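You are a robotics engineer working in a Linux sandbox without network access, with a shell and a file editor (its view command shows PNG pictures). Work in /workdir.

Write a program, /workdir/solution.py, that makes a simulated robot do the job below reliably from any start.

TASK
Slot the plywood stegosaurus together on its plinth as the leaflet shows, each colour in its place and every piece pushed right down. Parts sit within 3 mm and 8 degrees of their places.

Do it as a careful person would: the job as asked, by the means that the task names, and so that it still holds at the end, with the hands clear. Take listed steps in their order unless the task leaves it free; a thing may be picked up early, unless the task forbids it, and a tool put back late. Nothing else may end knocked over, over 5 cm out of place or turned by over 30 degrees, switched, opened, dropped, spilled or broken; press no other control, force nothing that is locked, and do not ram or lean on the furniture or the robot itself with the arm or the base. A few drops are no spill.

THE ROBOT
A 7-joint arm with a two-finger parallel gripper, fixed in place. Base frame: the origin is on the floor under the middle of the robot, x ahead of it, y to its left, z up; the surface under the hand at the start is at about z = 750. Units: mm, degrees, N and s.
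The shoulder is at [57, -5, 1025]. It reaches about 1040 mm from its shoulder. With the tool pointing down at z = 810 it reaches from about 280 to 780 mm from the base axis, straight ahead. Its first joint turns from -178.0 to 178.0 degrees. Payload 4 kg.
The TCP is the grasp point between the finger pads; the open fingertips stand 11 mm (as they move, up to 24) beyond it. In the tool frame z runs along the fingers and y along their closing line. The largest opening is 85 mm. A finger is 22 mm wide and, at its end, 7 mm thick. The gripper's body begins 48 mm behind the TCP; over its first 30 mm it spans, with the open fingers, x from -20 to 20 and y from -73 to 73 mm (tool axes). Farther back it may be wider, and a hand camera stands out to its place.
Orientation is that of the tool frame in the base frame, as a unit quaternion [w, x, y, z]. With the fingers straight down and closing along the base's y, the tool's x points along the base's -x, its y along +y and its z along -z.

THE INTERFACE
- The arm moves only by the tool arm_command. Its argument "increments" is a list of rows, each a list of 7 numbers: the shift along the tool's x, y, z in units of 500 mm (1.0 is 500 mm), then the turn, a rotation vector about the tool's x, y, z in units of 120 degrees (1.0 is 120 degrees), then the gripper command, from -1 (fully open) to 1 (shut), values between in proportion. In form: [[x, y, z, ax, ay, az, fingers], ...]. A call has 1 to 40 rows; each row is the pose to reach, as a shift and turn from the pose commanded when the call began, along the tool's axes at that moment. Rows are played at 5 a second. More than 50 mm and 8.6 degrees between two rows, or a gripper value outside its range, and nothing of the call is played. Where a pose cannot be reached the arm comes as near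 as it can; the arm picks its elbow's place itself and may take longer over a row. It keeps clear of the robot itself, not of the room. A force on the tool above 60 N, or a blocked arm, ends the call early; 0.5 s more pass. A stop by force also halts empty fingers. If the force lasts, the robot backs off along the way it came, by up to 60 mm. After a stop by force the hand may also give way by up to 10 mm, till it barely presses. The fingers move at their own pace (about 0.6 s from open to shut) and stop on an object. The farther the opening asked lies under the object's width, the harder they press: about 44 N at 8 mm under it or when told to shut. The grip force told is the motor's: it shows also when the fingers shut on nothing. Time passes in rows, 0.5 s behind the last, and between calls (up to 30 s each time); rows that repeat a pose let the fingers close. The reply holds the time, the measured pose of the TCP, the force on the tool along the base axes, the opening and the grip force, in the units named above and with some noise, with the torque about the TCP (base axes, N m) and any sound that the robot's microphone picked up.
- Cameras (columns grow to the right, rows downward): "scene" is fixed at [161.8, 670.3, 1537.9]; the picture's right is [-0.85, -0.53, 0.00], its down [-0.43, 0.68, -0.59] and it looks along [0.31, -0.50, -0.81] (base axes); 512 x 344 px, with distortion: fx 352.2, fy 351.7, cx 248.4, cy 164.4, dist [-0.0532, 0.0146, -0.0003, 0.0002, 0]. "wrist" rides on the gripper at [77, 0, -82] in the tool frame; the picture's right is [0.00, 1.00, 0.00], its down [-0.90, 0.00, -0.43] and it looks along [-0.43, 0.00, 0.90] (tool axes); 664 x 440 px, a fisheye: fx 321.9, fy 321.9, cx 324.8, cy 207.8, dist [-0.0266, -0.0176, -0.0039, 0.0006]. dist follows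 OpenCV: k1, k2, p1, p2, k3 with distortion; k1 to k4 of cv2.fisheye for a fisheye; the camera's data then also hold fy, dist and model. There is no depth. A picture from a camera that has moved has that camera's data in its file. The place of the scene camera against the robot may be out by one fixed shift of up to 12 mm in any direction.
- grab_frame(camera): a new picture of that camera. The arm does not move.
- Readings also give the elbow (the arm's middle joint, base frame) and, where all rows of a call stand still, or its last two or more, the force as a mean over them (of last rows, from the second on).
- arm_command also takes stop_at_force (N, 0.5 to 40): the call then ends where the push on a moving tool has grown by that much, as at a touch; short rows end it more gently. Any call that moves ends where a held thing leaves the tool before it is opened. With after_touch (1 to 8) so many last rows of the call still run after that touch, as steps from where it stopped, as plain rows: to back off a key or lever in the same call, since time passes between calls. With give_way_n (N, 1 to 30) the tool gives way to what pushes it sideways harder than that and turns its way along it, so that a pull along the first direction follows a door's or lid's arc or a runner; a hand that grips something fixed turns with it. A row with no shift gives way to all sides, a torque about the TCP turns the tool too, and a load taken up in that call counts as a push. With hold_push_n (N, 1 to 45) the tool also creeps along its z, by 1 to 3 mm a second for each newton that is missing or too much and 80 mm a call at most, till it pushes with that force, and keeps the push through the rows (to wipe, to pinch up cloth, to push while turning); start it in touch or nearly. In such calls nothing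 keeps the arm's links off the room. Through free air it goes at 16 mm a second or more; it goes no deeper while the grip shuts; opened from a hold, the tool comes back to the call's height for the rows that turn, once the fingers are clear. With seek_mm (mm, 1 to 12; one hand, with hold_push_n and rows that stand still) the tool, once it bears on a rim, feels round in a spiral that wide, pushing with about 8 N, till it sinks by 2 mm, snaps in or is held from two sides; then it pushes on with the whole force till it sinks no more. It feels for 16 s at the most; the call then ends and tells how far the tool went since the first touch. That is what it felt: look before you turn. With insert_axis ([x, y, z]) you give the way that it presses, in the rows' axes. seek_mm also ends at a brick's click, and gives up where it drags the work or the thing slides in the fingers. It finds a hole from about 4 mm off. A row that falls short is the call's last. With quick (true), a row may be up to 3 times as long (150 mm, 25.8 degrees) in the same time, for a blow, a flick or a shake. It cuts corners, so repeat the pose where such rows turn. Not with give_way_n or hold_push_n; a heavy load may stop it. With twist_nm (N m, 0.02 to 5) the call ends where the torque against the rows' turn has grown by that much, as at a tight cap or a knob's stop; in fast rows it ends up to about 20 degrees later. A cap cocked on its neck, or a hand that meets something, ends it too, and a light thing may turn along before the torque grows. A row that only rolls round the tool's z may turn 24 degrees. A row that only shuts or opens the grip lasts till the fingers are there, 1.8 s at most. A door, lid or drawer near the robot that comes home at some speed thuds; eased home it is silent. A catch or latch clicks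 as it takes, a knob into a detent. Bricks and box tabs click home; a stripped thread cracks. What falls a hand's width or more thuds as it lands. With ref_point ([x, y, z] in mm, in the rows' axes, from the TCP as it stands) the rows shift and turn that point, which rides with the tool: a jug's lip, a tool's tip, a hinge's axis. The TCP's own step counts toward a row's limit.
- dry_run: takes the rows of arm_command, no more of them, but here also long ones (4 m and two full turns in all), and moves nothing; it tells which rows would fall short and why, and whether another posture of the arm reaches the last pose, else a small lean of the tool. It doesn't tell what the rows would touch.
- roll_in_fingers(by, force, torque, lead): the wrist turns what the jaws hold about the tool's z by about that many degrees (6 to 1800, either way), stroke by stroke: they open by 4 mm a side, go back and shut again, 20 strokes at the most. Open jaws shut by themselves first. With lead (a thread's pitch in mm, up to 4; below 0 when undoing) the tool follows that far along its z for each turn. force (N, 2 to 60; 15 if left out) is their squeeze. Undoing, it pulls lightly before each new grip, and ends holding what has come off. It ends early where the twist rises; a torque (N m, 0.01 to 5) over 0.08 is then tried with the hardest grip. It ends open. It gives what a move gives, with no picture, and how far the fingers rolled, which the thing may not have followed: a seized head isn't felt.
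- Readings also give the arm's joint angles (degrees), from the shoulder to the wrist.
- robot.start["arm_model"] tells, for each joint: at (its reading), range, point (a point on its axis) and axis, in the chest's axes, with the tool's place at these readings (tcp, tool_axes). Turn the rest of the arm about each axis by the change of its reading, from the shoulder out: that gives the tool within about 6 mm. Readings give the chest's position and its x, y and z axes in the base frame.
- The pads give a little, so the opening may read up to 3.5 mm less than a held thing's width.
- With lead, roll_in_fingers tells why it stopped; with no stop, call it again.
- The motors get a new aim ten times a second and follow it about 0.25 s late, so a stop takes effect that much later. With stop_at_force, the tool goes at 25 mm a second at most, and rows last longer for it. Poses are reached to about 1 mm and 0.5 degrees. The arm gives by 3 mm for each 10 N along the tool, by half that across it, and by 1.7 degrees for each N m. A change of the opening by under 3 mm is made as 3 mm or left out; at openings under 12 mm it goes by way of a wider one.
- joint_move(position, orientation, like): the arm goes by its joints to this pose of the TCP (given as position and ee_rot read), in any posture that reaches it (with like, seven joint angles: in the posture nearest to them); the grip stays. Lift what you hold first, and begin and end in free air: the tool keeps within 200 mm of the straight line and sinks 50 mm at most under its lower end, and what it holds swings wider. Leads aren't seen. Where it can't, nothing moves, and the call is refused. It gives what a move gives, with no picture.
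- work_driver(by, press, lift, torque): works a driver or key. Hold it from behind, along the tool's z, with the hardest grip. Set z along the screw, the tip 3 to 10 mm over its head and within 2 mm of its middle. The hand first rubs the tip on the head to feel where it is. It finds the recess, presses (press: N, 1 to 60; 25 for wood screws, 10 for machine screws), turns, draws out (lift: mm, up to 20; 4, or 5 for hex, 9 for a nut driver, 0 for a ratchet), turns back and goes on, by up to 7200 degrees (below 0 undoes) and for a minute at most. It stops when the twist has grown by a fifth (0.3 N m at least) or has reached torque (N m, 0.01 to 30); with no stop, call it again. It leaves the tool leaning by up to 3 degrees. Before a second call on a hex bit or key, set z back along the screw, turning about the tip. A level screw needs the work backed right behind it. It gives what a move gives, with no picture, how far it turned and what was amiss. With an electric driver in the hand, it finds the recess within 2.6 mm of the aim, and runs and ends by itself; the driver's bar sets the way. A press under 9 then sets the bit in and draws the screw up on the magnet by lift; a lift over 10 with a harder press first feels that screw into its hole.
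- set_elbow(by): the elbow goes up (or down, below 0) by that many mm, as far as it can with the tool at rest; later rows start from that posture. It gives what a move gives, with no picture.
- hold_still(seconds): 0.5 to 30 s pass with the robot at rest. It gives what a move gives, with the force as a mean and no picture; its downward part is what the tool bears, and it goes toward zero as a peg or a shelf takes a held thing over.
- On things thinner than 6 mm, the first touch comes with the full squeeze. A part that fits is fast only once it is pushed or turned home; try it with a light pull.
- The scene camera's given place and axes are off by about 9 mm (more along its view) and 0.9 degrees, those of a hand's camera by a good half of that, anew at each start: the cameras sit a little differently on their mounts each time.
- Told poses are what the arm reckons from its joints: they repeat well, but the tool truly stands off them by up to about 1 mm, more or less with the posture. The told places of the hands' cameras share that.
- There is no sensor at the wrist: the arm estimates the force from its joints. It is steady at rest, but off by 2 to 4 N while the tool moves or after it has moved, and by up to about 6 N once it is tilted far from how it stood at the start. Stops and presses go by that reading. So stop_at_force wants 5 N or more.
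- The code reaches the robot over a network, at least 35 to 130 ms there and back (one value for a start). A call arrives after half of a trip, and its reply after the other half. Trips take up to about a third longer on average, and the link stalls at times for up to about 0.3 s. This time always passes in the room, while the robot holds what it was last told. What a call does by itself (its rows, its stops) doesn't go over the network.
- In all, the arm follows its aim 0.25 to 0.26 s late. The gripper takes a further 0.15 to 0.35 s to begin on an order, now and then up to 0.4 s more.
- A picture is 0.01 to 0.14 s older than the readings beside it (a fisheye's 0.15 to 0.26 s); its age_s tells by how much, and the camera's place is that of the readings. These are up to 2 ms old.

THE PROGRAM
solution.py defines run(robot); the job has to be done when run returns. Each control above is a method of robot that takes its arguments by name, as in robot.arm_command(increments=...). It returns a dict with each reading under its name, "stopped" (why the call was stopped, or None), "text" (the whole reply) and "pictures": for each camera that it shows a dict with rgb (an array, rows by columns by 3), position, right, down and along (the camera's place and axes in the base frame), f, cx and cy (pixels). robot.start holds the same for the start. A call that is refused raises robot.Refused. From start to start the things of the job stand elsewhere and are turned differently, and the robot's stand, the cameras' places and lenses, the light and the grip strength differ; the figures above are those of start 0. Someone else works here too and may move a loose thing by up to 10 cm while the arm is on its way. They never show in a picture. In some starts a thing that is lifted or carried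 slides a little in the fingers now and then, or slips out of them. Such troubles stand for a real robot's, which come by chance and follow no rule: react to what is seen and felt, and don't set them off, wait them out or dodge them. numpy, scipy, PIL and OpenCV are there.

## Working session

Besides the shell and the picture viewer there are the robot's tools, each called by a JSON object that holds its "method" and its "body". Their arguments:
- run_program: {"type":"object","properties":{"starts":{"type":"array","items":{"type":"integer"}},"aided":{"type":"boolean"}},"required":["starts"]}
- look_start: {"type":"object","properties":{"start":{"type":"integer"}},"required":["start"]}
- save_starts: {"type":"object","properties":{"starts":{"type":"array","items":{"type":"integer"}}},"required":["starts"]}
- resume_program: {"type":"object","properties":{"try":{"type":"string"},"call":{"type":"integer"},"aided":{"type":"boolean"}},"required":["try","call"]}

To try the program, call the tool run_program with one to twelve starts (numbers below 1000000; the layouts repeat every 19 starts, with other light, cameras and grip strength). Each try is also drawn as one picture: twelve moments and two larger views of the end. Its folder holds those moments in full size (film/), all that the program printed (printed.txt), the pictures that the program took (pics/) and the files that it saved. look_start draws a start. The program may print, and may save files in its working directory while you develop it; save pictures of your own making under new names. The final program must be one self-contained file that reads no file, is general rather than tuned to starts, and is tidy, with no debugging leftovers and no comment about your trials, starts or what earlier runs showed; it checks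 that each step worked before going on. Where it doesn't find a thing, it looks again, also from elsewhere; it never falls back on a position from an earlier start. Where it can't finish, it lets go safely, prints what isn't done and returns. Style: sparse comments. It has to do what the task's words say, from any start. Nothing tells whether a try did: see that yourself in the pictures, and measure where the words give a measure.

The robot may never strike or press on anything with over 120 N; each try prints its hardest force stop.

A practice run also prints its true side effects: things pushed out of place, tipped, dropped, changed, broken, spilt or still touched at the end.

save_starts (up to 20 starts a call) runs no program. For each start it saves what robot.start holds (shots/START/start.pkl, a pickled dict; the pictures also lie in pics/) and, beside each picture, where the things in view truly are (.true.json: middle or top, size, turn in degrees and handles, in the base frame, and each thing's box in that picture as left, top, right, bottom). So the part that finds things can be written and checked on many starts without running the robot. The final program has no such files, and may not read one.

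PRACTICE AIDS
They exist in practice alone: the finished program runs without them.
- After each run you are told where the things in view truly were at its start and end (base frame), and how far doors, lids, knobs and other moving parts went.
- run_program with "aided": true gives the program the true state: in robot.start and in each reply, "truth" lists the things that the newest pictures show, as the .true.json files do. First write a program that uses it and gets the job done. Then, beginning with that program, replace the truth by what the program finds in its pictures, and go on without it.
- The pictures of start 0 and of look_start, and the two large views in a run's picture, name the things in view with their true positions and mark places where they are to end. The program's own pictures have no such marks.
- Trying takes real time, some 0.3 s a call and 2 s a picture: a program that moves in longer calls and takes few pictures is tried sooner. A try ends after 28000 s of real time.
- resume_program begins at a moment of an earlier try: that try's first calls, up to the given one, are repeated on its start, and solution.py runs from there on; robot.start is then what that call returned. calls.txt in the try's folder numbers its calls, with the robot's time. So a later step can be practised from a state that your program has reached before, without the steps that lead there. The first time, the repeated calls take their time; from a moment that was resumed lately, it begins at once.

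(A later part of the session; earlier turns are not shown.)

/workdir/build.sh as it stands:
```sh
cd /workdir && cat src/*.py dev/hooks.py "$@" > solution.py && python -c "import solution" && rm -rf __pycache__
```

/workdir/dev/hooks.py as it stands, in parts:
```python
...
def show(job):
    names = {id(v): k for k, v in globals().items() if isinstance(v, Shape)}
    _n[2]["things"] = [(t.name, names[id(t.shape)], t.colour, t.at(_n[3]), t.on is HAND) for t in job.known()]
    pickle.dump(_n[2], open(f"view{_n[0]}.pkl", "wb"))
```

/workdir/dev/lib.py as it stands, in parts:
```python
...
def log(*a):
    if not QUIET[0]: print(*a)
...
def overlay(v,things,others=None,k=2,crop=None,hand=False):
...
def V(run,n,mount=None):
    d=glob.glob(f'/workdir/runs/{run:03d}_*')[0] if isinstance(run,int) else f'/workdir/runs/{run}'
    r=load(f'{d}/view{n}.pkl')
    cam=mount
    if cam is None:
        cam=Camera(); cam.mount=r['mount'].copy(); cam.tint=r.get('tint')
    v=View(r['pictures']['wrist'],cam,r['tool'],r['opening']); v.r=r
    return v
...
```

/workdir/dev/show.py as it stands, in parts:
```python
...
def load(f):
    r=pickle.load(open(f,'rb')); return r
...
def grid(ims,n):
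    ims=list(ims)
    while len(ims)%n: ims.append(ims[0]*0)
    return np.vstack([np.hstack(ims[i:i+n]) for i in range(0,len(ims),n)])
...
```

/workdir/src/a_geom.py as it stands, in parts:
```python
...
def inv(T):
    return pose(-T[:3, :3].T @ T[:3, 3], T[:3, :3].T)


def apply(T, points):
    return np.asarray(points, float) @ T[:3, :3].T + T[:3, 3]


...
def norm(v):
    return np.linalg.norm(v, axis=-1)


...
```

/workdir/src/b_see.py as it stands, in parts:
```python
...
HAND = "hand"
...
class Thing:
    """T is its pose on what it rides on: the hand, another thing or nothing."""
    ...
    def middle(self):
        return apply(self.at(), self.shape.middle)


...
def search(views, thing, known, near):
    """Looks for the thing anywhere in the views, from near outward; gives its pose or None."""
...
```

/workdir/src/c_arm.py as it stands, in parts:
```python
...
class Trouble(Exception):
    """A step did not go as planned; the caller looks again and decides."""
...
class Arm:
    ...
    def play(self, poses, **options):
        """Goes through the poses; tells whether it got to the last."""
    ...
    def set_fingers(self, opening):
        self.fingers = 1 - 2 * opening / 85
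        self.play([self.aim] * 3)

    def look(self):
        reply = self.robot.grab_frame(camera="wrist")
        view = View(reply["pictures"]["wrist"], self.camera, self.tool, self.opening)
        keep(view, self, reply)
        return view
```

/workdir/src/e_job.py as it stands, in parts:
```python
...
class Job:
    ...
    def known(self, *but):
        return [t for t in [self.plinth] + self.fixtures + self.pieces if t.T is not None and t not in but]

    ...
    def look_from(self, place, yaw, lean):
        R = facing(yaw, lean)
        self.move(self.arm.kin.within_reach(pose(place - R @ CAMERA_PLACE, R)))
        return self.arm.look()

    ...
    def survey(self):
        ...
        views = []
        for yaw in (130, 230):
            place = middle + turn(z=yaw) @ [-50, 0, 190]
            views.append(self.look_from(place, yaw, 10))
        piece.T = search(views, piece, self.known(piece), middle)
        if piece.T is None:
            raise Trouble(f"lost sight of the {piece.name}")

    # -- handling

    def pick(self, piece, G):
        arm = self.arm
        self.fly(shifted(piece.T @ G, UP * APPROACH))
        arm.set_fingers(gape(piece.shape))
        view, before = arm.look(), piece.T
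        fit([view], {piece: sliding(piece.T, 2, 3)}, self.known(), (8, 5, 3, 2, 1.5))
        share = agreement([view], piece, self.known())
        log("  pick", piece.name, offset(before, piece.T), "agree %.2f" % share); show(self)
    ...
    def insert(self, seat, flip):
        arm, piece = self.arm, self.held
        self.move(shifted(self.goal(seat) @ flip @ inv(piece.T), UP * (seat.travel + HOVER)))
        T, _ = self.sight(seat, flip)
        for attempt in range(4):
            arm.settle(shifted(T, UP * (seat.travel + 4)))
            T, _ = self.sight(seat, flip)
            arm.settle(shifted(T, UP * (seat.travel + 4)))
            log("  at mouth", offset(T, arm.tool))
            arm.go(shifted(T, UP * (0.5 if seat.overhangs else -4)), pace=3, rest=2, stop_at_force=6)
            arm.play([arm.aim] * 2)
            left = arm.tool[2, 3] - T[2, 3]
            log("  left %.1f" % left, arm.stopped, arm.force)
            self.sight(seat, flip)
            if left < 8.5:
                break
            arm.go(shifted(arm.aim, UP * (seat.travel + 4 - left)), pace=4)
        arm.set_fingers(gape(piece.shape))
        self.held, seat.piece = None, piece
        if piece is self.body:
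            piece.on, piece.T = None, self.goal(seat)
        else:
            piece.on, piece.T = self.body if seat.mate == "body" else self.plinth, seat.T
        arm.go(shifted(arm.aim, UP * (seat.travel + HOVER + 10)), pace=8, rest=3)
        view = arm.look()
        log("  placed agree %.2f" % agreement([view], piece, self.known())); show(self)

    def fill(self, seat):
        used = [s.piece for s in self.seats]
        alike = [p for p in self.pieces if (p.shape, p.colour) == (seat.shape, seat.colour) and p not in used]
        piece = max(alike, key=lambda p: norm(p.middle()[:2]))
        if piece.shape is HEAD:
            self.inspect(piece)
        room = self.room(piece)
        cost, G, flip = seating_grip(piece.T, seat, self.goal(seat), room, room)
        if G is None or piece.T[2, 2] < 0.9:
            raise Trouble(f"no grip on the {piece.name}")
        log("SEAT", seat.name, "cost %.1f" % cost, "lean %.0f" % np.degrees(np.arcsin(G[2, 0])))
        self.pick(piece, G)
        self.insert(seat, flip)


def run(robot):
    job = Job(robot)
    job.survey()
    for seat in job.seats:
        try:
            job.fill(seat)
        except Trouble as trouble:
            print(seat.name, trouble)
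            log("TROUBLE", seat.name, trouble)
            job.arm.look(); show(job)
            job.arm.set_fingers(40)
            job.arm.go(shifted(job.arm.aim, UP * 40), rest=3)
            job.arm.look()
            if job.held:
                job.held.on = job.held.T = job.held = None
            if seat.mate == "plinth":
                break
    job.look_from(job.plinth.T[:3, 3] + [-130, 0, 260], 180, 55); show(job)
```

```bash
cd /workdir && cat > dev/ll.sh <<'E'
# ll.sh rundir : log without call lines
grep -vE "^    c[0-9]|^      trial|^    view" /workdir/runs/$1*/log.txt | cut -c1-${2:-170}
E
cat >> dev/lib.py <<'E'
def TH(v):
    out=[]
    for n,s,c,T,h in v.r.get('things',[]):
        t=Thing(n,globals()[s],c,T)
        if h: t.on=HAND; t.T=inv(v.tool)@T
        out.append(t)
    return out
def sheet(run,ns,k=1,cols=3,crop=None,over=True,f='v/a.png'):
    ims=[]
    for n in ns:
        v=V(run,n); th=TH(v) if over else []
        im=overlay(v,[t for t in th if t.colour],th,k=max(k,1),crop=crop).copy()
        if k<1: im=cv2.resize(im,None,fx=k,fy=k,interpolation=cv2.INTER_AREA)
        cv2.putText(im,str(n),(8,24),0,.8,(0,255,255),2); ims.append(im)
    cv2.imwrite('/workdir/'+f,grid(ims,cols))
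E
sh dev/ll.sh 010; grep -n -B12 -A8 TROUBLE runs/010*/log.txt | cut -c1-200
```

```text
survey [-11.75   3.93  -3.03  -0.55   0.22   0.08] [('plinth', array([519.8, 245. , 758.8])), ('front legs', array([480.5, 435. , 759.3])), ('back legs', array([480.6, 49
SEAT front legs cost 0.0 lean 0
  pick back legs [ 0.23 -0.17 -0.03 -0.11 -0.    0.57] agree 0.92
  sight held [-0.15  0.04 -0.04  0.    0.03 -0.02] mate [-0.17 -0.01 -0.57  0.17  0.33  0.08] [0.96 0.97]
  sight held [ 0.44 -0.15 -0.11  0.   -0.21 -0.09] mate [-0.16 -0.35 -0.84  0.02  0.58  0.08] [0.95 0.92]
  at mouth [ -0.14  -0.07 -15.46  -0.12   0.11   0.03]
  left 1.8 None [ 0.6 -0.1  0. ]
  sight held [-0.13  0.16 -0.3  -0.12 -0.11 -0.03] mate [ 0.21 -0.2  -0.77 -0.35  0.95  0.34] [0.82 0.95]
  placed agree 0.89
SEAT back legs cost 0.0 lean 0
  pick front legs [ 0.22 -0.23  0.02  0.03  0.    0.02] agree 0.93
  sight held [-0.3   0.11 -0.61 -0.02  0.11 -0.07] mate [-0.06 -0.32  0.03  0.2  -0.03  0.06] [0.89 0.91]
  sight held [ 0.13 -0.05 -0.02  0.02 -0.09 -0.1 ] mate [-0.23 -0.24  0.05  0.25 -0.04  0.01] [0.94 0.88]
  at mouth [  0.11  -0.15 -16.15   0.06   0.12   0.13]
  left 0.0 None [ 0.2 -0.9 -0.7]
  sight held [-0.12  0.07 -0.19 -0.02 -0.09 -0.05] mate [-0.15 -0.27 -0.13  0.06  0.08  0.06] [0.85 0.86]
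  placed agree 0.55
SEAT body cost 0.0 lean 0
  pick body [ 0.33 -0.54  0.02  0.03  0.04 -0.05] agree 0.90
  sight held [-0.35 -0.22  0.34  0.05 -0.26 -0.11] mate [ 0.27 -0.2  -0.02  0.42 -0.1   0.06] [0.93 0.93]
  sight held [ 0.14 -0.46 -0.08  0.02  0.25 -0.05] mate [ 0.64 -0.53 -0.31  0.31 -0.16  0.04] [0.93 0.94]
  at mouth [  0.02   0.19 -31.73  -0.02  -0.21  -0.17]
  left 0.6 None [ 1.1 -1.4  0.5]
  sight held [-0.13  0.17  0.07 -0.07 -0.13  0.11] mate [ 0.28 -0.25 -0.05  0.56 -0.11  0.01] [0.93 0.92]
  placed agree 0.08
SEAT yellow rib cost 0.6 lean 0
  pick yellow rib [ 0.21 -0.22 -0.01  0.12  0.03 -0.41] agree 0.84
TROUBLE yellow rib stopped on the way: stopped in row 5: the held thing left the tool; the commanded pose is now the measured one
SEAT orange rib cost 0.0 lean 0
  pick orange rib [-0.69  0.42  0.01  0.1  -0.07 -0.12] agree 0.89
  sight held [ 0.08 -0.08  0.35 -0.09 -0.05 -0.  ] mate [-0.1  -1.15  0.01  0.1   0.04  0.26] [0.9  0.95]
  sight held [-0.32  0.01  0.07 -0.11  0.01 -0.04] mate [-0.02 -1.08 -0.03  0.18  0.05  0.25] [0.93 0.93]
  at mouth [  0.1    0.14 -38.44   0.24  -0.18  -0.1 ]
  left 0.8 None [ 2.  -0.1  1.1]
  sight held [ 0.39 -0.17  0.26  0.02 -0.3   0.01] mate [-0.   -0.5  -0.13  0.3   0.07  0.68] [0.96 0.96]
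  placed agree 0.88
SEAT red rib cost 0.0 lean 0
  pick red rib [ 0.17 -0.14  0.02  0.16  0.05 -0.12] agree 0.90
  sight held [ 0.22  0.21 -0.1   0.02  0.12 -0.03] mate [ 0.16 -0.67 -0.18  0.03  0.01  0.65] [0.86 0.96]
  sight held [ 0.02 -0.07  0.57  0.11  0.31 -0.08] mate [ 0.24 -0.57 -0.22  0.05 -0.06  0.63] [0.93 0.94]
  at mouth [  0.67   0.08 -38.     0.06  -0.23   0.23]
  left 0.6 None [ 1.7 -0.6  0.4]
  sight held [ 0.1  -0.06  0.53  0.03  0.16 -0.07] mate [ 0.18 -0.59 -0.26  0.24 -0.02  0.68] [0.96 0.93]
  placed agree 0.94
184-    c98 [ 480.    -0.2 1020.2] [-0.1 -0.8  0.1] 18.8 161.6 [1.5 0.8] 
185-    c99 [479.5  -0.1 868.3] [ 2.5  0.4 -0.1] 18.8 163.4 [1.2 1.1] 
186-    c100 [479.6  -0.1 868.6] [ 2.5  0.4 -0.1] 18.8 164.6 [1.3 1.1] 
187-    c101 [479.6  -0.1 868.5] [ 2.5  0.3 -0.1] 18.8 165.8 [1.3 1.1] 
188-    view 25 c102 cpu 11.8
189-  pick yellow rib [ 0.21 -0.22 -0.01  0.12  0.03 -0.41] agree 0.84
190-    c103 [479.6  -0.1 868.5] [2.8 0.2 0.1] 18.8 167.3 [1.4 0.7] 
191-    c104 [479.7  -0.1 818.4] [0.1 0.5 0.3] 18.8 170.4 [1.3 0.8] 
192-    c105 [479.7  -0.1 818.5] [0.1 0.5 0.4] 6.0 172.0 [1.3 0.8] 
193-    view 26 c106 cpu 11.9
194-    c107 [479.5   0.3 844. ] [-1.  -1.4 -0.7] 6.0 173.7 [1.3 0.7] 
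195-    c108 [479.5   0.  933.9] [ 0.2 -0.9 -0.3] 0.0 175.2 [1.4 0.4] ['stopped in row 5: the held thing left the tool; the commanded pose is now the measured one']
196:TROUBLE yellow rib stopped on the way: stopped in row 5: the held thing left the tool; the commanded pose is now the measured one
197-    view 27 c109 cpu 12.1
198-    c110 [479.5   0.  933.7] [ 1.3 -1.  -1.4] 40.0 176.9 [1.4 0.4] 
199-    c111 [479.4   0.1 973.9] [ 1.3  0.5 -1.2] 40.0 178.5 [1.5 0.4] 
200-    view 28 c112 cpu 12.2
201-SEAT orange rib cost 0.0 lean 0
202-    c113 [ 479.2    0.2 1019.9] [ 1.4 -1.2 -0.5] 40.0 179.9 [1.5 0.3] 
203-    c114 [ 579.4   55.5 1019.9] [ 0.8  0.  -0.1] 40.0 181.6 [ 0.9 -5.9] 
204-    c115 [579.4  55.1 870.8] [ 0.3 -0.7  1. ] 40.0 183.4 [ 0.5 -5.2] 
```

```bash
cd /workdir && python - <<'E'
p='src/e_job.py'; s=open(p).read()
s=s.replace('''    # -- handling
''','''    def overview(self):
        centre = self.plinth.T[:3, 3] * [1, 1, 0]
        self.arm.set_fingers(85)
        return [self.look_from(centre + spot, yaw, lean) for spot, yaw, lean in
                (([20, -240, 1080], 180, 20), ([0, -20, 1110], 90, 10), ([-60, 0, 1100], 180, 45),
                 ([0, 20, 1110], 270, 10), ([20, 240, 1080], 180, 20))]

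    def review(self, near):
        views = self.overview()
        for piece in self.pieces:
            if piece.T is None:
                piece.T = search(views, piece, self.known(), near)
                log("  review", piece.name, None if piece.T is None else (piece.middle(), piece.T[2, :3])); show(self)

    # -- handling
''')
a=s.index('def run(robot)')
s=s[:a]+'''def run(robot):
    job = Job(robot)
    job.survey()
    for seat in job.seats:
        for attempt in range(3):
            try:
                job.fill(seat)
                break
            except Trouble as trouble:
                print(seat.name, trouble)
                log("TROUBLE", seat.name, trouble)
                job.arm.look(); show(job)
                near = job.arm.tool[:3, 3]
                job.arm.set_fingers(30)
                if job.chosen is None or "no grip" in str(trouble):
                    break
                job.chosen.on = job.chosen.T = job.held = None
                job.review(near)
        if seat.mate == "plinth" and not seat.piece:
            break
    job.look_from(job.plinth.T[:3, 3] + [-130, 0, 260], 180, 55); show(job)
'''
s=s.replace('''        piece = max(alike, key=lambda p: norm(p.middle()[:2]))
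''','''        self.chosen = piece = max([p for p in alike if p.T is not None], key=lambda p: norm(p.middle()[:2]), default=None)
        if piece is None:
            raise Trouble(f"no {seat.name} in sight")
''')
s=s.replace('''            arm.play([arm.aim] * 2)
            left''','''            felt = arm.stopped
            arm.play([arm.aim] * 2)
            left''').replace('left, arm.stopped, arm.force','left, bool(felt), arm.force')
open(p,'w').write(s)
E
sh build.sh
```

```text
(no output)
```

{"method": "run_program", "body": {"starts": [0,1,2,3,4,5,6,7,8,9,10,11], "aided": true}}

```text
start 0: the program ran to its end; ended at 648 s after 407 calls; force stops 0; side effects: none; picture: runs/011_start0/film.png
truly, at the start (base frame, mm): leg piece middle [480.0, 435.0, 795.0], turned 0.0 degrees; leg piece middle [480.0, 490.0, 795.0], turned 0.0 degrees; dinosaur body middle [625.0, 242.0, 785.0], turned -90.0 degrees; rib piece middle [480.0, 0.0, 787.0], turned 0.0 degrees; rib piece middle [580.0, 55.0, 791.0], turned 0.0 degrees; rib piece middle [480.0, -55.0, 791.0], turned 0.0 degrees; rib piece middle [480.0, 55.0, 787.0], turned 0.0 degrees; back plate middle [480.0, 545.0, 780.0], turned 0.0 degrees; back plate middle [580.0, 460.0, 785.0], turned -90.0 degrees; back plate middle [580.0, -20.0, 785.0], turned -90.0 degrees; back plate middle [580.0, 540.0, 780.0], turned -90.0 degrees; dinosaur head middle [385.0, 537.0, 772.0], turned -29.0 degrees; tail piece middle [475.0, 110.0, 786.0], turned 0.0 degrees; dinosaur plinth middle [520.0, 245.0, 768.0], turned -90.0 degrees; dinosaur board middle [480.0, 245.0, 760.0], turned -90.0 degrees; dinosaur leaflet middle [802.0, 199.0, 883.0], turned -93.0 degrees
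truly, at the end (base frame, mm): leg piece middle [520.0, 205.0, 801.0], turned 0.0 degrees; leg piece middle [520.0, 285.0, 801.0], turned 0.0 degrees; dinosaur body middle [520.0, 232.0, 835.0], turned -90.0 degrees; rib piece middle [521.0, 306.0, 855.0], turned 0.0 degrees; rib piece middle [521.0, 266.0, 859.0], turned 0.0 degrees; rib piece middle [521.0, 226.0, 859.0], turned 0.0 degrees; rib piece middle [480.0, 55.0, 787.0], turned 0.0 degrees; back plate middle [520.0, 183.0, 879.0], turned -90.0 degrees; back plate middle [521.0, 266.0, 897.0], turned -90.0 degrees; back plate middle [521.0, 226.0, 897.0], turned -90.0 degrees; back plate middle [521.0, 306.0, 884.0], turned -90.0 degrees; dinosaur head middle [537.0, 502.0, 772.0], turned -91.0 degrees; tail piece middle [475.0, 110.0, 786.0], turned 0.0 degrees; dinosaur board middle [480.0, 245.0, 760.0], turned -90.0 degrees; dinosaur plinth middle [520.0, 245.0, 768.0], turned -90.0 degrees; dinosaur leaflet middle [802.0, 199.0, 883.0], turned -93.0 degrees
purple rib no purple rib in sight
tail no clear way
tail no clear way
tail no clear way

start 1: the program crashed; ended at 598 s after 382 calls; force stops 0; side effects: none; picture: runs/011_start1/film.png
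truly, at the start (base frame, mm): leg piece middle [580.0, 385.0, 795.0], turned 0.0 degrees; leg piece middle [580.0, 440.0, 795.0], turned 0.0 degrees; dinosaur body middle [725.0, 192.0, 785.0], turned -90.0 degrees; rib piece middle [580.0, -50.0, 787.0], turned 0.0 degrees; rib piece middle [680.0, 5.0, 791.0], turned 0.0 degrees; rib piece middle [580.0, -105.0, 791.0], turned 0.0 degrees; rib piece middle [580.0, 5.0, 787.0], turned 0.0 degrees; back plate middle [580.0, 495.0, 780.0], turned 0.0 degrees; back plate middle [680.0, 410.0, 785.0], turned -90.0 degrees; back plate middle [680.0, -70.0, 785.0], turned -90.0 degrees; back plate middle [680.0, 490.0, 780.0], turned -90.0 degrees; dinosaur head middle [699.0, 288.0, 772.0], turned 96.0 degrees; tail piece middle [575.0, 60.0, 786.0], turned 0.0 degrees; dinosaur board middle [580.0, 195.0, 760.0], turned -90.0 degrees; dinosaur plinth middle [620.0, 195.0, 768.0], turned -90.0 degrees
truly, at the end (base frame, mm): leg piece middle [620.0, 155.0, 801.0], turned 0.0 degrees; leg piece middle [620.0, 235.0, 801.0], turned 0.0 degrees; dinosaur body middle [620.0, 182.0, 835.0], turned -90.0 degrees; rib piece middle [620.0, 255.0, 855.0], turned 1.0 degrees; rib piece middle [620.0, 215.0, 859.0], turned 0.0 degrees; rib piece middle [620.0, 175.0, 859.0], turned 0.0 degrees; rib piece middle [620.0, 135.0, 855.0], turned 0.0 degrees; back plate middle [620.0, 135.0, 884.0], turned 90.0 degrees; back plate middle [620.0, 215.0, 897.0], turned -90.0 degrees; back plate middle [620.0, 175.0, 897.0], turned -90.0 degrees; back plate middle [620.0, 255.0, 884.0], turned -90.0 degrees; dinosaur head middle [698.0, 289.0, 772.0], turned 97.0 degrees; tail piece middle [620.0, 65.0, 850.0], turned 0.0 degrees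; dinosaur plinth middle [620.0, 195.0, 768.0], turned -90.0 degrees; dinosaur board middle [580.0, 195.0, 760.0], turned -90.0 degrees; dinosaur leaflet middle [892.0, 310.0, 883.0], turned -87.0 degrees
tail no clear way
head no clear way
Traceback (most recent call last):
  File "solution.py", line 1056, in run
    job.fill(seat)
    ~~~~~~~~^^^^^^
  File "solution.py", line 1047, in fill
    self.insert(seat, flip)
    ~~~~~~~~~~~^^^^^^^^^^^^
  File "solution.py", line 1007, in insert
    self.move(shifted(self.goal(seat) @ flip @ inv(piece.T), UP * (seat.travel + HOVER)))
    ~~~~~~~~~^^^^^^^^^^^^^^^^^^^^^^^^^^^^^^^^^^^^^^^^^^^^^^^^^^^^^^^^^^^^^^^^^^^^^^^^^^^^
  File "solution.py", line 889, in move
    for way in self.room().route(arm.aim, T, arm.opening, self.held):
               ~~~~~~~~~~~~~~~~~^^^^^^^^^^^^^^^^^^^^^^^^^^^^^^^^^^^^
  File "solution.py", line 810, in route
    raise Trouble("no clear way")
<run_path>.Trouble: no clear way

During handling of the above exception, another exception occurred:

Traceback (most recent call last):
  File "solution.py", line 1067, in run
    job.review(near)
    ~~~~~~~~~~^^^^^^
  File "solution.py", line 963, in review
    views = self.overview()
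  File "solution.py", line 958, in overview
    return [self.look_from(centre + spot, yaw, lean) for spot, yaw, lean in
            ~~~~~~~~~~~~~~^^^^^^^^^^^^^^^^^^^^^^^^^^
  File "solution.py", line 904, in look_from
    self.move(self.arm.kin.within_reach(pose(place - R @ CAMERA_PLACE, R)))
    ~~~~~~~~~^^^^^^^^^^^^^^^^^^^^^^^^^^^^^^^^^^^^^^^^^^^^^^^^^^^^^^^^^^^^^^
  File "solution.py", line 889, in move
    for way in self.room().route(arm.aim, T, arm.opening, self.held):
               ~~~~~~~~~~~~~~~~~^^^^^^^^^^^^^^^^^^^^^^^^^^^^^^^^^^^^
  File "solution.py", line 810, in route
    raise Trouble("no clear way")
<run_path>.Trouble: no clear way

start 2: the program ran to its end; ended at 702 s after 441 calls; force stops 0; side effects: none; picture: runs/011_start2/film.png
truly, at the start (base frame, mm): leg piece middle [580.0, 385.0, 795.0], turned 0.0 degrees; leg piece middle [580.0, 440.0, 795.0], turned 0.0 degrees; dinosaur body middle [725.0, 192.0, 785.0], turned -90.0 degrees; rib piece middle [580.0, -50.0, 787.0], turned 0.0 degrees; rib piece middle [680.0, 5.0, 791.0], turned 0.0 degrees; rib piece middle [580.0, -105.0, 791.0], turned 0.0 degrees; rib piece middle [580.0, 5.0, 787.0], turned 0.0 degrees; back plate middle [580.0, 495.0, 780.0], turned 0.0 degrees; back plate middle [680.0, 410.0, 785.0], turned -90.0 degrees; back plate middle [680.0, -70.0, 785.0], turned -90.0 degrees; back plate middle [680.0, 490.0, 780.0], turned -90.0 degrees; dinosaur head middle [488.0, 445.0, 772.0], turned -66.0 degrees; tail piece middle [575.0, 60.0, 786.0], turned 0.0 degrees
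truly, at the end (base frame, mm): leg piece middle [620.0, 155.0, 801.0], turned 0.0 degrees; leg piece middle [620.0, 235.0, 801.0], turned 0.0 degrees; dinosaur body middle [619.0, 182.0, 835.0], turned -90.0 degrees; rib piece middle [619.0, 255.0, 855.0], turned 1.0 degrees; rib piece middle [619.0, 215.0, 859.0], turned 0.0 degrees; rib piece middle [620.0, 175.0, 859.0], turned 0.0 degrees; rib piece middle [620.0, 135.0, 855.0], turned 0.0 degrees; back plate middle [620.0, 135.0, 884.0], turned 90.0 degrees; back plate middle [620.0, 215.0, 897.0], turned -90.0 degrees; back plate middle [620.0, 176.0, 897.0], turned -90.0 degrees; back plate middle [619.0, 255.0, 884.0], turned -89.0 degrees; dinosaur head middle [488.0, 445.0, 772.0], turned -66.0 degrees; tail piece middle [576.0, 60.0, 786.0], turned 0.0 degrees; dinosaur board middle [580.0, 195.0, 760.0], turned -90.0 degrees; dinosaur plinth middle [620.0, 195.0, 768.0], turned -90.0 degrees; dinosaur leaflet middle [902.0, 138.0, 883.0], turned -80.0 degrees
tail no clear way
tail no clear way
tail no clear way
head no grip on the head

start 3: the program ran to its end; ended at 663 s after 443 calls; force stops 0; side effects: none; picture: runs/011_start3/film.png
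truly, at the start (base frame, mm): leg piece middle [480.0, 435.0, 795.0], turned 0.0 degrees; leg piece middle [480.0, 490.0, 795.0], turned 0.0 degrees; dinosaur body middle [625.0, 242.0, 785.0], turned -90.0 degrees; rib piece middle [480.0, 0.0, 787.0], turned 0.0 degrees; rib piece middle [580.0, 55.0, 791.0], turned 0.0 degrees; rib piece middle [480.0, -55.0, 791.0], turned 0.0 degrees; rib piece middle [480.0, 55.0, 787.0], turned 0.0 degrees; back plate middle [480.0, 545.0, 780.0], turned 0.0 degrees; back plate middle [580.0, 460.0, 785.0], turned -90.0 degrees; back plate middle [580.0, -20.0, 785.0], turned -90.0 degrees; back plate middle [580.0, 540.0, 780.0], turned -90.0 degrees; dinosaur head middle [403.0, 508.0, 772.0], turned 17.0 degrees; tail piece middle [475.0, 110.0, 786.0], turned 0.0 degrees; dinosaur plinth middle [520.0, 245.0, 768.0], turned -90.0 degrees; dinosaur board middle [480.0, 245.0, 760.0], turned -90.0 degrees; dinosaur leaflet middle [786.0, 219.0, 883.0], turned -94.0 degrees
truly, at the end (base frame, mm): leg piece middle [521.0, 205.0, 801.0], turned 1.0 degrees; leg piece middle [520.0, 285.0, 801.0], turned 0.0 degrees; dinosaur body middle [520.0, 232.0, 835.0], turned -89.0 degrees; rib piece middle [520.0, 305.0, 855.0], turned 1.0 degrees; rib piece middle [520.0, 265.0, 859.0], turned 1.0 degrees; rib piece middle [520.0, 225.0, 859.0], turned 0.0 degrees; rib piece middle [521.0, 185.0, 855.0], turned 1.0 degrees; back plate middle [521.0, 185.0, 884.0], turned 91.0 degrees; back plate middle [520.0, 265.0, 897.0], turned -90.0 degrees; back plate middle [520.0, 225.0, 897.0], turned -89.0 degrees; back plate middle [520.0, 306.0, 884.0], turned -89.0 degrees; dinosaur head middle [403.0, 508.0, 772.0], turned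 17.0 degrees; tail piece middle [476.0, 110.0, 786.0], turned -1.0 degrees; dinosaur board middle [480.0, 245.0, 760.0], turned -90.0 degrees; dinosaur plinth middle [520.0, 245.0, 768.0], turned -90.0 degrees; dinosaur leaflet middle [786.0, 219.0, 883.0], turned -94.0 degrees
tail no clear way
tail no clear way
tail no clear way
head no grip on the head

start 4: the program ran to its end; ended at 507 s after 323 calls; force stops 0; side effects: none; picture: runs/011_start4/film.png
truly, at the start (base frame, mm): leg piece middle [530.0, 435.0, 795.0], turned 0.0 degrees; leg piece middle [530.0, 490.0, 795.0], turned 0.0 degrees; dinosaur body middle [675.0, 242.0, 785.0], turned -90.0 degrees; rib piece middle [530.0, 0.0, 787.0], turned 0.0 degrees; rib piece middle [630.0, 55.0, 791.0], turned 0.0 degrees; rib piece middle [530.0, -55.0, 791.0], turned 0.0 degrees; rib piece middle [530.0, 55.0, 787.0], turned 0.0 degrees; back plate middle [530.0, 545.0, 780.0], turned 0.0 degrees; back plate middle [630.0, 460.0, 785.0], turned -90.0 degrees; back plate middle [630.0, -20.0, 785.0], turned -90.0 degrees; back plate middle [630.0, 540.0, 780.0], turned -90.0 degrees; dinosaur head middle [727.0, 195.0, 757.0], turned 71.0 degrees; tail piece middle [525.0, 110.0, 786.0], turned 0.0 degrees; dinosaur plinth middle [570.0, 245.0, 768.0], turned -90.0 degrees; dinosaur board middle [530.0, 245.0, 760.0], turned -90.0 degrees; dinosaur leaflet middle [874.0, 270.0, 883.0], turned -89.0 degrees
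truly, at the end (base frame, mm): leg piece middle [570.0, 205.0, 801.0], turned 0.0 degrees; leg piece middle [570.0, 285.0, 801.0], turned 0.0 degrees; dinosaur body middle [570.0, 232.0, 835.0], turned -90.0 degrees; rib piece middle [570.0, 305.0, 855.0], turned 0.0 degrees; rib piece middle [570.0, 265.0, 859.0], turned 0.0 degrees; rib piece middle [570.0, 225.0, 859.0], turned 0.0 degrees; rib piece middle [570.0, 185.0, 855.0], turned 0.0 degrees; back plate middle [530.0, 545.0, 780.0], turned 0.0 degrees; back plate middle [570.0, 265.0, 897.0], turned -90.0 degrees; back plate middle [570.0, 225.0, 897.0], turned -90.0 degrees; back plate middle [583.0, 517.0, 762.0], turned 11.0 degrees; dinosaur head middle [727.0, 195.0, 757.0], turned 71.0 degrees; tail piece middle [570.0, 113.0, 850.0], turned 0.0 degrees; dinosaur board middle [530.0, 245.0, 760.0], turned -90.0 degrees; dinosaur plinth middle [570.0, 245.0, 768.0], turned -90.0 degrees; dinosaur leaflet middle [874.0, 270.0, 883.0], turned -89.0 degrees
front pink plate stopped on the way: stopped in row 5: the held thing left the tool; the commanded pose is now the measured one
front pink plate no grip on the front pink plate
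back pink plate no grip on the front pink plate
head no grip on the head

start 5: the program ran to its end; ended at 585 s after 387 calls; force stops 0; side effects: none; picture: runs/011_start5/film.png
truly, at the start (base frame, mm): leg piece middle [530.0, 435.0, 795.0], turned 0.0 degrees; leg piece middle [530.0, 490.0, 795.0], turned 0.0 degrees; dinosaur body middle [675.0, 242.0, 785.0], turned -90.0 degrees; rib piece middle [530.0, 0.0, 787.0], turned 0.0 degrees; rib piece middle [630.0, 55.0, 791.0], turned 0.0 degrees; rib piece middle [530.0, -55.0, 791.0], turned 0.0 degrees; rib piece middle [530.0, 55.0, 787.0], turned 0.0 degrees; back plate middle [530.0, 545.0, 780.0], turned 0.0 degrees; back plate middle [630.0, 460.0, 785.0], turned -90.0 degrees; back plate middle [630.0, -20.0, 785.0], turned -90.0 degrees; back plate middle [630.0, 540.0, 780.0], turned -90.0 degrees; dinosaur head middle [443.0, 103.0, 772.0], turned -77.0 degrees; tail piece middle [525.0, 110.0, 786.0], turned 0.0 degrees
truly, at the end (base frame, mm): leg piece middle [570.0, 205.0, 801.0], turned 0.0 degrees; leg piece middle [570.0, 285.0, 801.0], turned 0.0 degrees; dinosaur body middle [570.0, 233.0, 835.0], turned -90.0 degrees; rib piece middle [570.0, 306.0, 855.0], turned 0.0 degrees; rib piece middle [570.0, 266.0, 859.0], turned 0.0 degrees; rib piece middle [570.0, 226.0, 859.0], turned 0.0 degrees; rib piece middle [571.0, 186.0, 855.0], turned 0.0 degrees; back plate middle [571.0, 186.0, 884.0], turned 90.0 degrees; back plate middle [570.0, 266.0, 897.0], turned -90.0 degrees; back plate middle [571.0, 226.0, 897.0], turned -90.0 degrees; back plate middle [570.0, 306.0, 884.0], turned -90.0 degrees; dinosaur head middle [569.0, 444.0, 769.0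], turned 90.0 degrees; tail piece middle [571.0, 115.0, 850.0], turned 0.0 degrees; dinosaur board middle [530.0, 245.0, 760.0], turned -90.0 degrees; dinosaur plinth middle [570.0, 245.0, 768.0], turned -90.0 degrees; dinosaur leaflet middle [861.0, 301.0, 883.0], turned -97.0 degrees
tail no clear way

start 6: the program ran to its end; ended at 615 s after 398 calls; force stops 0; side effects: none; picture: runs/011_start6/film.png
truly, at the start (base frame, mm): leg piece middle [530.0, 485.0, 795.0], turned 0.0 degrees; leg piece middle [530.0, 540.0, 795.0], turned 0.0 degrees; dinosaur body middle [675.0, 292.0, 785.0], turned -90.0 degrees; rib piece middle [530.0, 50.0, 787.0], turned 0.0 degrees; rib piece middle [630.0, 105.0, 791.0], turned 0.0 degrees; rib piece middle [530.0, -5.0, 791.0], turned 0.0 degrees; rib piece middle [530.0, 105.0, 787.0], turned 0.0 degrees; back plate middle [530.0, 595.0, 780.0], turned 0.0 degrees; back plate middle [630.0, 510.0, 785.0], turned -90.0 degrees; back plate middle [630.0, 30.0, 785.0], turned -90.0 degrees; back plate middle [630.0, 590.0, 780.0], turned -90.0 degrees; dinosaur head middle [476.0, 226.0, 772.0], turned 96.0 degrees; tail piece middle [525.0, 160.0, 786.0], turned 0.0 degrees; dinosaur board middle [530.0, 295.0, 760.0], turned -90.0 degrees; dinosaur plinth middle [570.0, 295.0, 768.0], turned -90.0 degrees
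truly, at the end (base frame, mm): leg piece middle [570.0, 255.0, 801.0], turned 0.0 degrees; leg piece middle [570.0, 335.0, 801.0], turned 0.0 degrees; dinosaur body middle [569.0, 282.0, 835.0], turned -90.0 degrees; rib piece middle [569.0, 355.0, 855.0], turned 0.0 degrees; rib piece middle [569.0, 315.0, 859.0], turned 0.0 degrees; rib piece middle [570.0, 275.0, 859.0], turned 0.0 degrees; rib piece middle [569.0, 235.0, 855.0], turned 0.0 degrees; back plate middle [569.0, 235.0, 884.0], turned 90.0 degrees; back plate middle [569.0, 315.0, 897.0], turned -90.0 degrees; back plate middle [570.0, 275.0, 897.0], turned -90.0 degrees; back plate middle [569.0, 355.0, 884.0], turned -90.0 degrees; dinosaur head middle [476.0, 226.0, 772.0], turned 96.0 degrees; tail piece middle [526.0, 160.0, 786.0], turned 0.0 degrees; dinosaur board middle [530.0, 295.0, 760.0], turned -90.0 degrees; dinosaur plinth middle [570.0, 295.0, 768.0], turned -90.0 degrees; dinosaur leaflet middle [839.0, 272.0, 883.0], turned -91.0 degrees
tail no clear way
tail no clear way
tail no clear way
head no grip on the head

start 7: the program ran to its end; ended at 537 s after 344 calls; force stops 0; side effects: none; picture: runs/011_start7/film.png
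truly, at the start (base frame, mm): leg piece middle [530.0, 485.0, 795.0], turned 0.0 degrees; leg piece middle [530.0, 540.0, 795.0], turned 0.0 degrees; dinosaur body middle [675.0, 292.0, 785.0], turned -90.0 degrees; rib piece middle [530.0, 50.0, 787.0], turned 0.0 degrees; rib piece middle [630.0, 105.0, 791.0], turned 0.0 degrees; rib piece middle [530.0, -5.0, 791.0], turned 0.0 degrees; rib piece middle [530.0, 105.0, 787.0], turned 0.0 degrees; back plate middle [530.0, 595.0, 780.0], turned 0.0 degrees; back plate middle [630.0, 510.0, 785.0], turned -90.0 degrees; back plate middle [630.0, 30.0, 785.0], turned -90.0 degrees; back plate middle [630.0, 590.0, 780.0], turned -90.0 degrees; dinosaur head middle [484.0, 221.0, 772.0], turned 72.0 degrees; tail piece middle [525.0, 160.0, 786.0], turned 0.0 degrees; dinosaur board middle [530.0, 295.0, 760.0], turned -90.0 degrees; dinosaur plinth middle [570.0, 295.0, 768.0], turned -90.0 degrees
truly, at the end (base frame, mm): leg piece middle [570.0, 255.0, 801.0], turned 0.0 degrees; leg piece middle [570.0, 335.0, 801.0], turned 0.0 degrees; dinosaur body middle [570.0, 282.0, 835.0], turned -89.0 degrees; rib piece middle [570.0, 355.0, 855.0], turned 1.0 degrees; rib piece middle [570.0, 316.0, 859.0], turned 1.0 degrees; rib piece middle [571.0, 276.0, 859.0], turned 1.0 degrees; rib piece middle [571.0, 235.0, 855.0], turned 1.0 degrees; back plate middle [571.0, 235.0, 884.0], turned 91.0 degrees; back plate middle [571.0, 316.0, 897.0], turned -89.0 degrees; back plate middle [571.0, 275.0, 897.0], turned -89.0 degrees; back plate middle [570.0, 356.0, 884.0], turned -89.0 degrees; dinosaur head middle [484.0, 221.0, 772.0], turned 72.0 degrees; tail piece middle [572.0, 164.0, 850.0], turned 1.0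 degrees; dinosaur board middle [530.0, 295.0, 760.0], turned -90.0 degrees; dinosaur plinth middle [570.0, 295.0, 768.0], turned -90.0 degrees; dinosaur leaflet middle [834.0, 326.0, 883.0], turned -92.0 degrees
head no grip on the head

start 8: the program ran to its end; ended at 592 s after 374 calls; force stops 0; side effects: none; picture: runs/011_start8/film.png
truly, at the start (base frame, mm): leg piece middle [530.0, 435.0, 795.0], turned 0.0 degrees; leg piece middle [530.0, 490.0, 795.0], turned 0.0 degrees; dinosaur body middle [675.0, 242.0, 785.0], turned -90.0 degrees; rib piece middle [530.0, 0.0, 787.0], turned 0.0 degrees; rib piece middle [630.0, 55.0, 791.0], turned 0.0 degrees; rib piece middle [530.0, -55.0, 791.0], turned 0.0 degrees; rib piece middle [530.0, 55.0, 787.0], turned 0.0 degrees; back plate middle [530.0, 545.0, 780.0], turned 0.0 degrees; back plate middle [630.0, 460.0, 785.0], turned -90.0 degrees; back plate middle [630.0, -20.0, 785.0], turned -90.0 degrees; back plate middle [630.0, 540.0, 780.0], turned -90.0 degrees; dinosaur head middle [447.0, 408.0, 772.0], turned -124.0 degrees; tail piece middle [525.0, 110.0, 786.0], turned 0.0 degrees; dinosaur board middle [530.0, 245.0, 760.0], turned -90.0 degrees; dinosaur plinth middle [570.0, 245.0, 768.0], turned -90.0 degrees
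truly, at the end (base frame, mm): leg piece middle [570.0, 205.0, 801.0], turned 0.0 degrees; leg piece middle [570.0, 285.0, 801.0], turned 0.0 degrees; dinosaur body middle [570.0, 232.0, 835.0], turned -90.0 degrees; rib piece middle [570.0, 305.0, 855.0], turned 0.0 degrees; rib piece middle [570.0, 265.0, 859.0], turned 0.0 degrees; rib piece middle [570.0, 225.0, 859.0], turned 0.0 degrees; rib piece middle [570.0, 185.0, 855.0], turned -1.0 degrees; back plate middle [570.0, 185.0, 884.0], turned 90.0 degrees; back plate middle [570.0, 265.0, 897.0], turned -90.0 degrees; back plate middle [570.0, 226.0, 897.0], turned -90.0 degrees; back plate middle [570.0, 306.0, 884.0], turned -90.0 degrees; dinosaur head middle [571.0, 391.0, 844.0], turned -90.0 degrees; tail piece middle [570.0, 114.0, 850.0], turned 0.0 degrees; dinosaur board middle [530.0, 245.0, 760.0], turned -90.0 degrees; dinosaur plinth middle [570.0, 245.0, 768.0], turned -90.0 degrees; dinosaur leaflet middle [849.0, 371.0, 883.0], turned -85.0 degrees

start 9: the program ran to its end; ended at 547 s after 365 calls; force stops 0; side effects: none; picture: runs/011_start9/film.png
truly, at the start (base frame, mm): leg piece middle [530.0, 435.0, 795.0], turned 0.0 degrees; leg piece middle [530.0, 490.0, 795.0], turned 0.0 degrees; dinosaur body middle [675.0, 242.0, 785.0], turned -90.0 degrees; rib piece middle [530.0, 0.0, 787.0], turned 0.0 degrees; rib piece middle [630.0, 55.0, 791.0], turned 0.0 degrees; rib piece middle [530.0, -55.0, 791.0], turned 0.0 degrees; rib piece middle [530.0, 55.0, 787.0], turned 0.0 degrees; back plate middle [530.0, 545.0, 780.0], turned 0.0 degrees; back plate middle [630.0, 460.0, 785.0], turned -90.0 degrees; back plate middle [630.0, -20.0, 785.0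], turned -90.0 degrees; back plate middle [630.0, 540.0, 780.0], turned -90.0 degrees; dinosaur head middle [475.0, 151.0, 772.0], turned 85.0 degrees; tail piece middle [525.0, 110.0, 786.0], turned 0.0 degrees; dinosaur plinth middle [570.0, 245.0, 768.0], turned -90.0 degrees; dinosaur board middle [530.0, 245.0, 760.0], turned -90.0 degrees; dinosaur leaflet middle [849.0, 257.0, 883.0], turned -98.0 degrees
truly, at the end (base frame, mm): leg piece middle [570.0, 205.0, 801.0], turned 0.0 degrees; leg piece middle [570.0, 285.0, 801.0], turned 0.0 degrees; dinosaur body middle [570.0, 233.0, 835.0], turned -90.0 degrees; rib piece middle [569.0, 306.0, 855.0], turned 0.0 degrees; rib piece middle [570.0, 266.0, 859.0], turned 0.0 degrees; rib piece middle [570.0, 226.0, 859.0], turned 0.0 degrees; rib piece middle [570.0, 185.0, 855.0], turned 0.0 degrees; back plate middle [570.0, 196.0, 887.0], turned 90.0 degrees; back plate middle [570.0, 266.0, 897.0], turned -90.0 degrees; back plate middle [570.0, 229.0, 897.0], turned -90.0 degrees; back plate middle [570.0, 306.0, 884.0], turned -90.0 degrees; dinosaur head middle [568.0, 422.0, 769.0], turned 89.0 degrees; tail piece middle [570.0, 115.0, 850.0], turned 0.0 degrees; dinosaur board middle [530.0, 245.0, 760.0], turned -90.0 degrees; dinosaur plinth middle [570.0, 245.0, 768.0], turned -90.0 degrees; dinosaur leaflet middle [849.0, 257.0, 883.0], turned -98.0 degrees

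start 10: the program ran to its end; ended at 705 s after 461 calls; force stops 0; side effects: none; picture: runs/011_start10/film.png
truly, at the start (base frame, mm): leg piece middle [530.0, 435.0, 795.0], turned 0.0 degrees; leg piece middle [530.0, 490.0, 795.0], turned 0.0 degrees; dinosaur body middle [675.0, 242.0, 785.0], turned -90.0 degrees; rib piece middle [530.0, 0.0, 787.0], turned 0.0 degrees; rib piece middle [630.0, 55.0, 791.0], turned 0.0 degrees; rib piece middle [530.0, -55.0, 791.0], turned 0.0 degrees; rib piece middle [530.0, 55.0, 787.0], turned 0.0 degrees; back plate middle [530.0, 545.0, 780.0], turned 0.0 degrees; back plate middle [630.0, 460.0, 785.0], turned -90.0 degrees; back plate middle [630.0, -20.0, 785.0], turned -90.0 degrees; back plate middle [630.0, 540.0, 780.0], turned -90.0 degrees; dinosaur head middle [441.0, 303.0, 772.0], turned -16.0 degrees; tail piece middle [525.0, 110.0, 786.0], turned 0.0 degrees; dinosaur plinth middle [570.0, 245.0, 768.0], turned -90.0 degrees; dinosaur board middle [530.0, 245.0, 760.0], turned -90.0 degrees; dinosaur leaflet middle [857.0, 245.0, 883.0], turned -89.0 degrees
truly, at the end (base frame, mm): leg piece middle [570.0, 285.0, 801.0], turned 0.0 degrees; leg piece middle [570.0, 205.0, 801.0], turned 0.0 degrees; dinosaur body middle [570.0, 232.0, 835.0], turned -90.0 degrees; rib piece middle [570.0, 305.0, 855.0], turned 0.0 degrees; rib piece middle [570.0, 265.0, 859.0], turned 0.0 degrees; rib piece middle [570.0, 225.0, 859.0], turned 0.0 degrees; rib piece middle [570.0, 186.0, 855.0], turned 0.0 degrees; back plate middle [571.0, 185.0, 884.0], turned 90.0 degrees; back plate middle [570.0, 265.0, 897.0], turned -90.0 degrees; back plate middle [570.0, 225.0, 897.0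], turned -90.0 degrees; back plate middle [570.0, 305.0, 884.0], turned -90.0 degrees; dinosaur head middle [569.0, 391.0, 844.0], turned -90.0 degrees; tail piece middle [528.0, 110.0, 786.0], turned 0.0 degrees; dinosaur board middle [530.0, 245.0, 760.0], turned -90.0 degrees; dinosaur plinth middle [570.0, 245.0, 768.0], turned -90.0 degrees; dinosaur leaflet middle [857.0, 245.0, 883.0], turned -89.0 degrees
front legs stopped on the way: stopped in row 9: the held thing left the tool; the commanded pose is now the measured one
tail no clear way
tail no clear way
tail no clear way

start 11: the program ran to its end; ended at 552 s after 360 calls; force stops 0; side effects: none; picture: runs/011_start11/film.png
truly, at the start (base frame, mm): leg piece middle [580.0, 335.0, 795.0], turned 0.0 degrees; leg piece middle [580.0, 390.0, 795.0], turned 0.0 degrees; dinosaur body middle [725.0, 142.0, 785.0], turned -90.0 degrees; rib piece middle [580.0, -100.0, 787.0], turned 0.0 degrees; rib piece middle [680.0, -45.0, 791.0], turned 0.0 degrees; rib piece middle [580.0, -155.0, 791.0], turned 0.0 degrees; rib piece middle [580.0, -45.0, 787.0], turned 0.0 degrees; back plate middle [580.0, 445.0, 780.0], turned 0.0 degrees; back plate middle [680.0, 360.0, 785.0], turned -90.0 degrees; back plate middle [680.0, -120.0, 785.0], turned -90.0 degrees; back plate middle [680.0, 440.0, 780.0], turned -90.0 degrees; dinosaur head middle [573.0, 308.0, 772.0], turned 176.0 degrees; tail piece middle [575.0, 10.0, 786.0], turned 0.0 degrees
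truly, at the end (base frame, mm): leg piece middle [620.0, 105.0, 801.0], turned 0.0 degrees; leg piece middle [620.0, 186.0, 801.0], turned 0.0 degrees; dinosaur body middle [620.0, 132.0, 835.0], turned -90.0 degrees; rib piece middle [620.0, 206.0, 855.0], turned 1.0 degrees; rib piece middle [620.0, 166.0, 859.0], turned 0.0 degrees; rib piece middle [621.0, 125.0, 859.0], turned 0.0 degrees; rib piece middle [621.0, 85.0, 855.0], turned 0.0 degrees; back plate middle [621.0, 85.0, 884.0], turned -90.0 degrees; back plate middle [620.0, 166.0, 897.0], turned -90.0 degrees; back plate middle [621.0, 125.0, 897.0], turned -90.0 degrees; back plate middle [620.0, 206.0, 884.0], turned -90.0 degrees; dinosaur head middle [573.0, 308.0, 772.0], turned 176.0 degrees; tail piece middle [607.0, 10.0, 780.0], turned 0.0 degrees; dinosaur board middle [580.0, 145.0, 760.0], turned -90.0 degrees; dinosaur plinth middle [620.0, 145.0, 768.0], turned -90.0 degrees; dinosaur leaflet middle [909.0, 154.0, 883.0], turned -88.0 degrees
tail no clear way
tail no tail in sight
head no grip on the head
```

```bash
cd /workdir && ls runs/011_start0 | grep -v pkl; cat > dev/t_slide.py <<'E'
from dev.lib import *
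import sys,os
for d in sorted(glob.glob(f'runs/{sys.argv[1]}_start*'),key=lambda s:int(s.split('start')[1])):
    out=[]; cur=None
    for n in range(1,400):
        if not os.path.exists(f'{d}/view{n}.pkl'): break
        r=load(f'{d}/view{n}.pkl'); h=[t for t in r.get('things',[]) if t[4]]
        if not h: cur=None; continue
        name,s,c,T,_=h[0]; mid=apply(T,globals()[s].middle)
        t=min(r['truth'],key=lambda t:norm(np.array(t['centre'])-mid))
        loc=apply(inv(r['tool']),t['centre'])
        if cur is None: cur=loc; continue
        dl=r['tool'][:3,:3]@(loc-cur); Y=T[:3,:3]
        dl=Y.T@dl
        if norm(dl)>1.9 and norm(dl)<40: out.append(f"   {name} v{n} slide(piece axes) {dl.round(1)} tilt {t['tilt']} lean {np.degrees(np.arcsin(r['tool'][2,0])):.0f}"); cur=loc
    print(d); print('\n'.join(out))
E
python -m dev.t_slide 011; grep -h "left the tool" -B3 runs/011*/log.txt | grep -v TROUBLE| cut -c1-110 | grep -v "^--" | grep -v view
```

```text
calls.txt
film
film.png
log.txt
pics
printed.txt
solution.py
runs/011_start0
   back blue plate v58 slide(piece axes) [ 0.3 -0.3 -3.1] tilt 0 lean 0
runs/011_start1
   front pink plate v52 slide(piece axes) [-0.3  0.  -3.6] tilt 0 lean 30
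runs/011_start2
   yellow rib v29 slide(piece axes) [  0.7  -0.3 -15.9] tilt 2 lean 0
   orange rib v41 slide(piece axes) [ 0.3  0.  -2.3] tilt 0 lean 0
runs/011_start3
   orange rib v35 slide(piece axes) [  1.3  -0.5 -14.5] tilt 0 lean 0
   back pink plate v77 slide(piece axes) [ 0.6  0.1 -4.4] tilt 1 lean 0
runs/011_start4

runs/011_start5

runs/011_start6

runs/011_start7
   back pink plate v69 slide(piece axes) [0.3 2.5 0.5] tilt 0 lean 20
runs/011_start8

runs/011_start9
   yellow rib v27 slide(piece axes) [-0.2  0.2 -3.2] tilt 0 lean 0
   red rib v39 slide(piece axes) [ 0.5 -0.7 -4. ] tilt 0 lean 0
   back blue plate v63 slide(piece axes) [-0.5  0.2 -3.8] tilt 0 lean 0
runs/011_start10
   orange rib v44 slide(piece axes) [-0.8 -0.6 -2.1] tilt 0 lean -1
   back blue plate v73 slide(piece axes) [ 0.1  0.2 -2.5] tilt 0 lean -0
runs/011_start11
   front blue plate v58 slide(piece axes) [-0.6 -0.4 -4. ] tilt 0 lean 10
    c32 [530.9 490.5 852.2] [-0.1  0.2  0.7] 6.0 68.1 [  1.7 -45.4] 
    c33 [531.1 490.5 911.4] [-0.2  0.8  0.7] 6.0 69.4 [  1.8 -45.4] 
    c34 [570.7 292.  912.3] [-1.7  0.3  1.7] 0.0 71.6 [ -0.9 -29.8] ['heard: thud', 'stopped in row 9: the hel
    c209 [630.8 531.3 808.5] [-0.9  0.8  2.5] 6.1 326.0 [-4.8 68.4] 
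    c211 [631.1 530.9 834.7] [-0.5 -0.9  0.8] 6.1 327.7 [-4.5 67. ] 
    c212 [631.  530.7 924.7] [-2.2  0.4 -0.5] 0.0 329.7 [-3.8 61.5] ['stopped in row 5: the held thing left th
```

```bash
cd /workdir && sh dev/ll.sh 011_start9/ | sed -n '/SEAT back blue/,$p'; echo; sh dev/ll.sh 011_start5/ | sed -n '/SEAT head/,$p';  sh dev/ll.sh 011_start8/ | sed -n '/SEAT head/,$p'; sh dev/ll.sh 011_start10/ | sed -n '2,22p'; grep -n "view\|SEAT" runs/011_start9/log.txt | tail -32 | cut -c1-40 | tr '\n' ' '
```

```text
392:    view 60 c252 cpu 18.4 394:SEAT back blue plate cost 0.0 lean 0 400:    view 61 c258 cpu 18.5 405:    view 62 c262 cpu 18.6 410:    view 63 c267 cpu 19.1 413:    view 64 c269 cpu 19.2 420:    view 65 c273 cpu 19.4 424:    view 66 c276 cpu 19.5 426:SEAT back pink plate cost 1.2 lean 1 432:    view 67 c282 cpu 19.6 437:    view 68 c286 cpu 19.7 443:    view 69 c292 cpu 20.4 446:    view 70 c294 cpu 20.6 453:    view 71 c298 cpu 20.7 457:    view 72 c301 cpu 20.9 459:SEAT tail cost 1.0 lean 10 465:    view 73 c307 cpu 21.1 471:    view 74 c312 cpu 21.1 476:    view 75 c317 cpu 21.3 479:    view 76 c319 cpu 21.5 486:    view 77 c323 cpu 21.7 490:    view 78 c326 cpu 21.9 495:    view 79 c330 cpu 22.0 498:    view 80 c333 cpu 22.1 509:SEAT head cost 0.5 lean 0 515:    view 81 c339 cpu 22.8 520:    view 82 c343 cpu 22.9 527:    view 83 c350 cpu 23.6 530:    view 84 c352 cpu 23.7 538:    view 85 c357 cpu 23.8 542:    view 86 c360 cpu 23.9 548:    view 87 c365 cpu 24.1 grep: /workdir/runs/011_start9/*/log.txt: No such file or directory
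grep: /workdir/runs/011_start5/*/log.txt: No such file or directory
grep: /workdir/runs/011_start8/*/log.txt: No such file or directory
grep: /workdir/runs/011_start10/*/log.txt: No such file or directory
```

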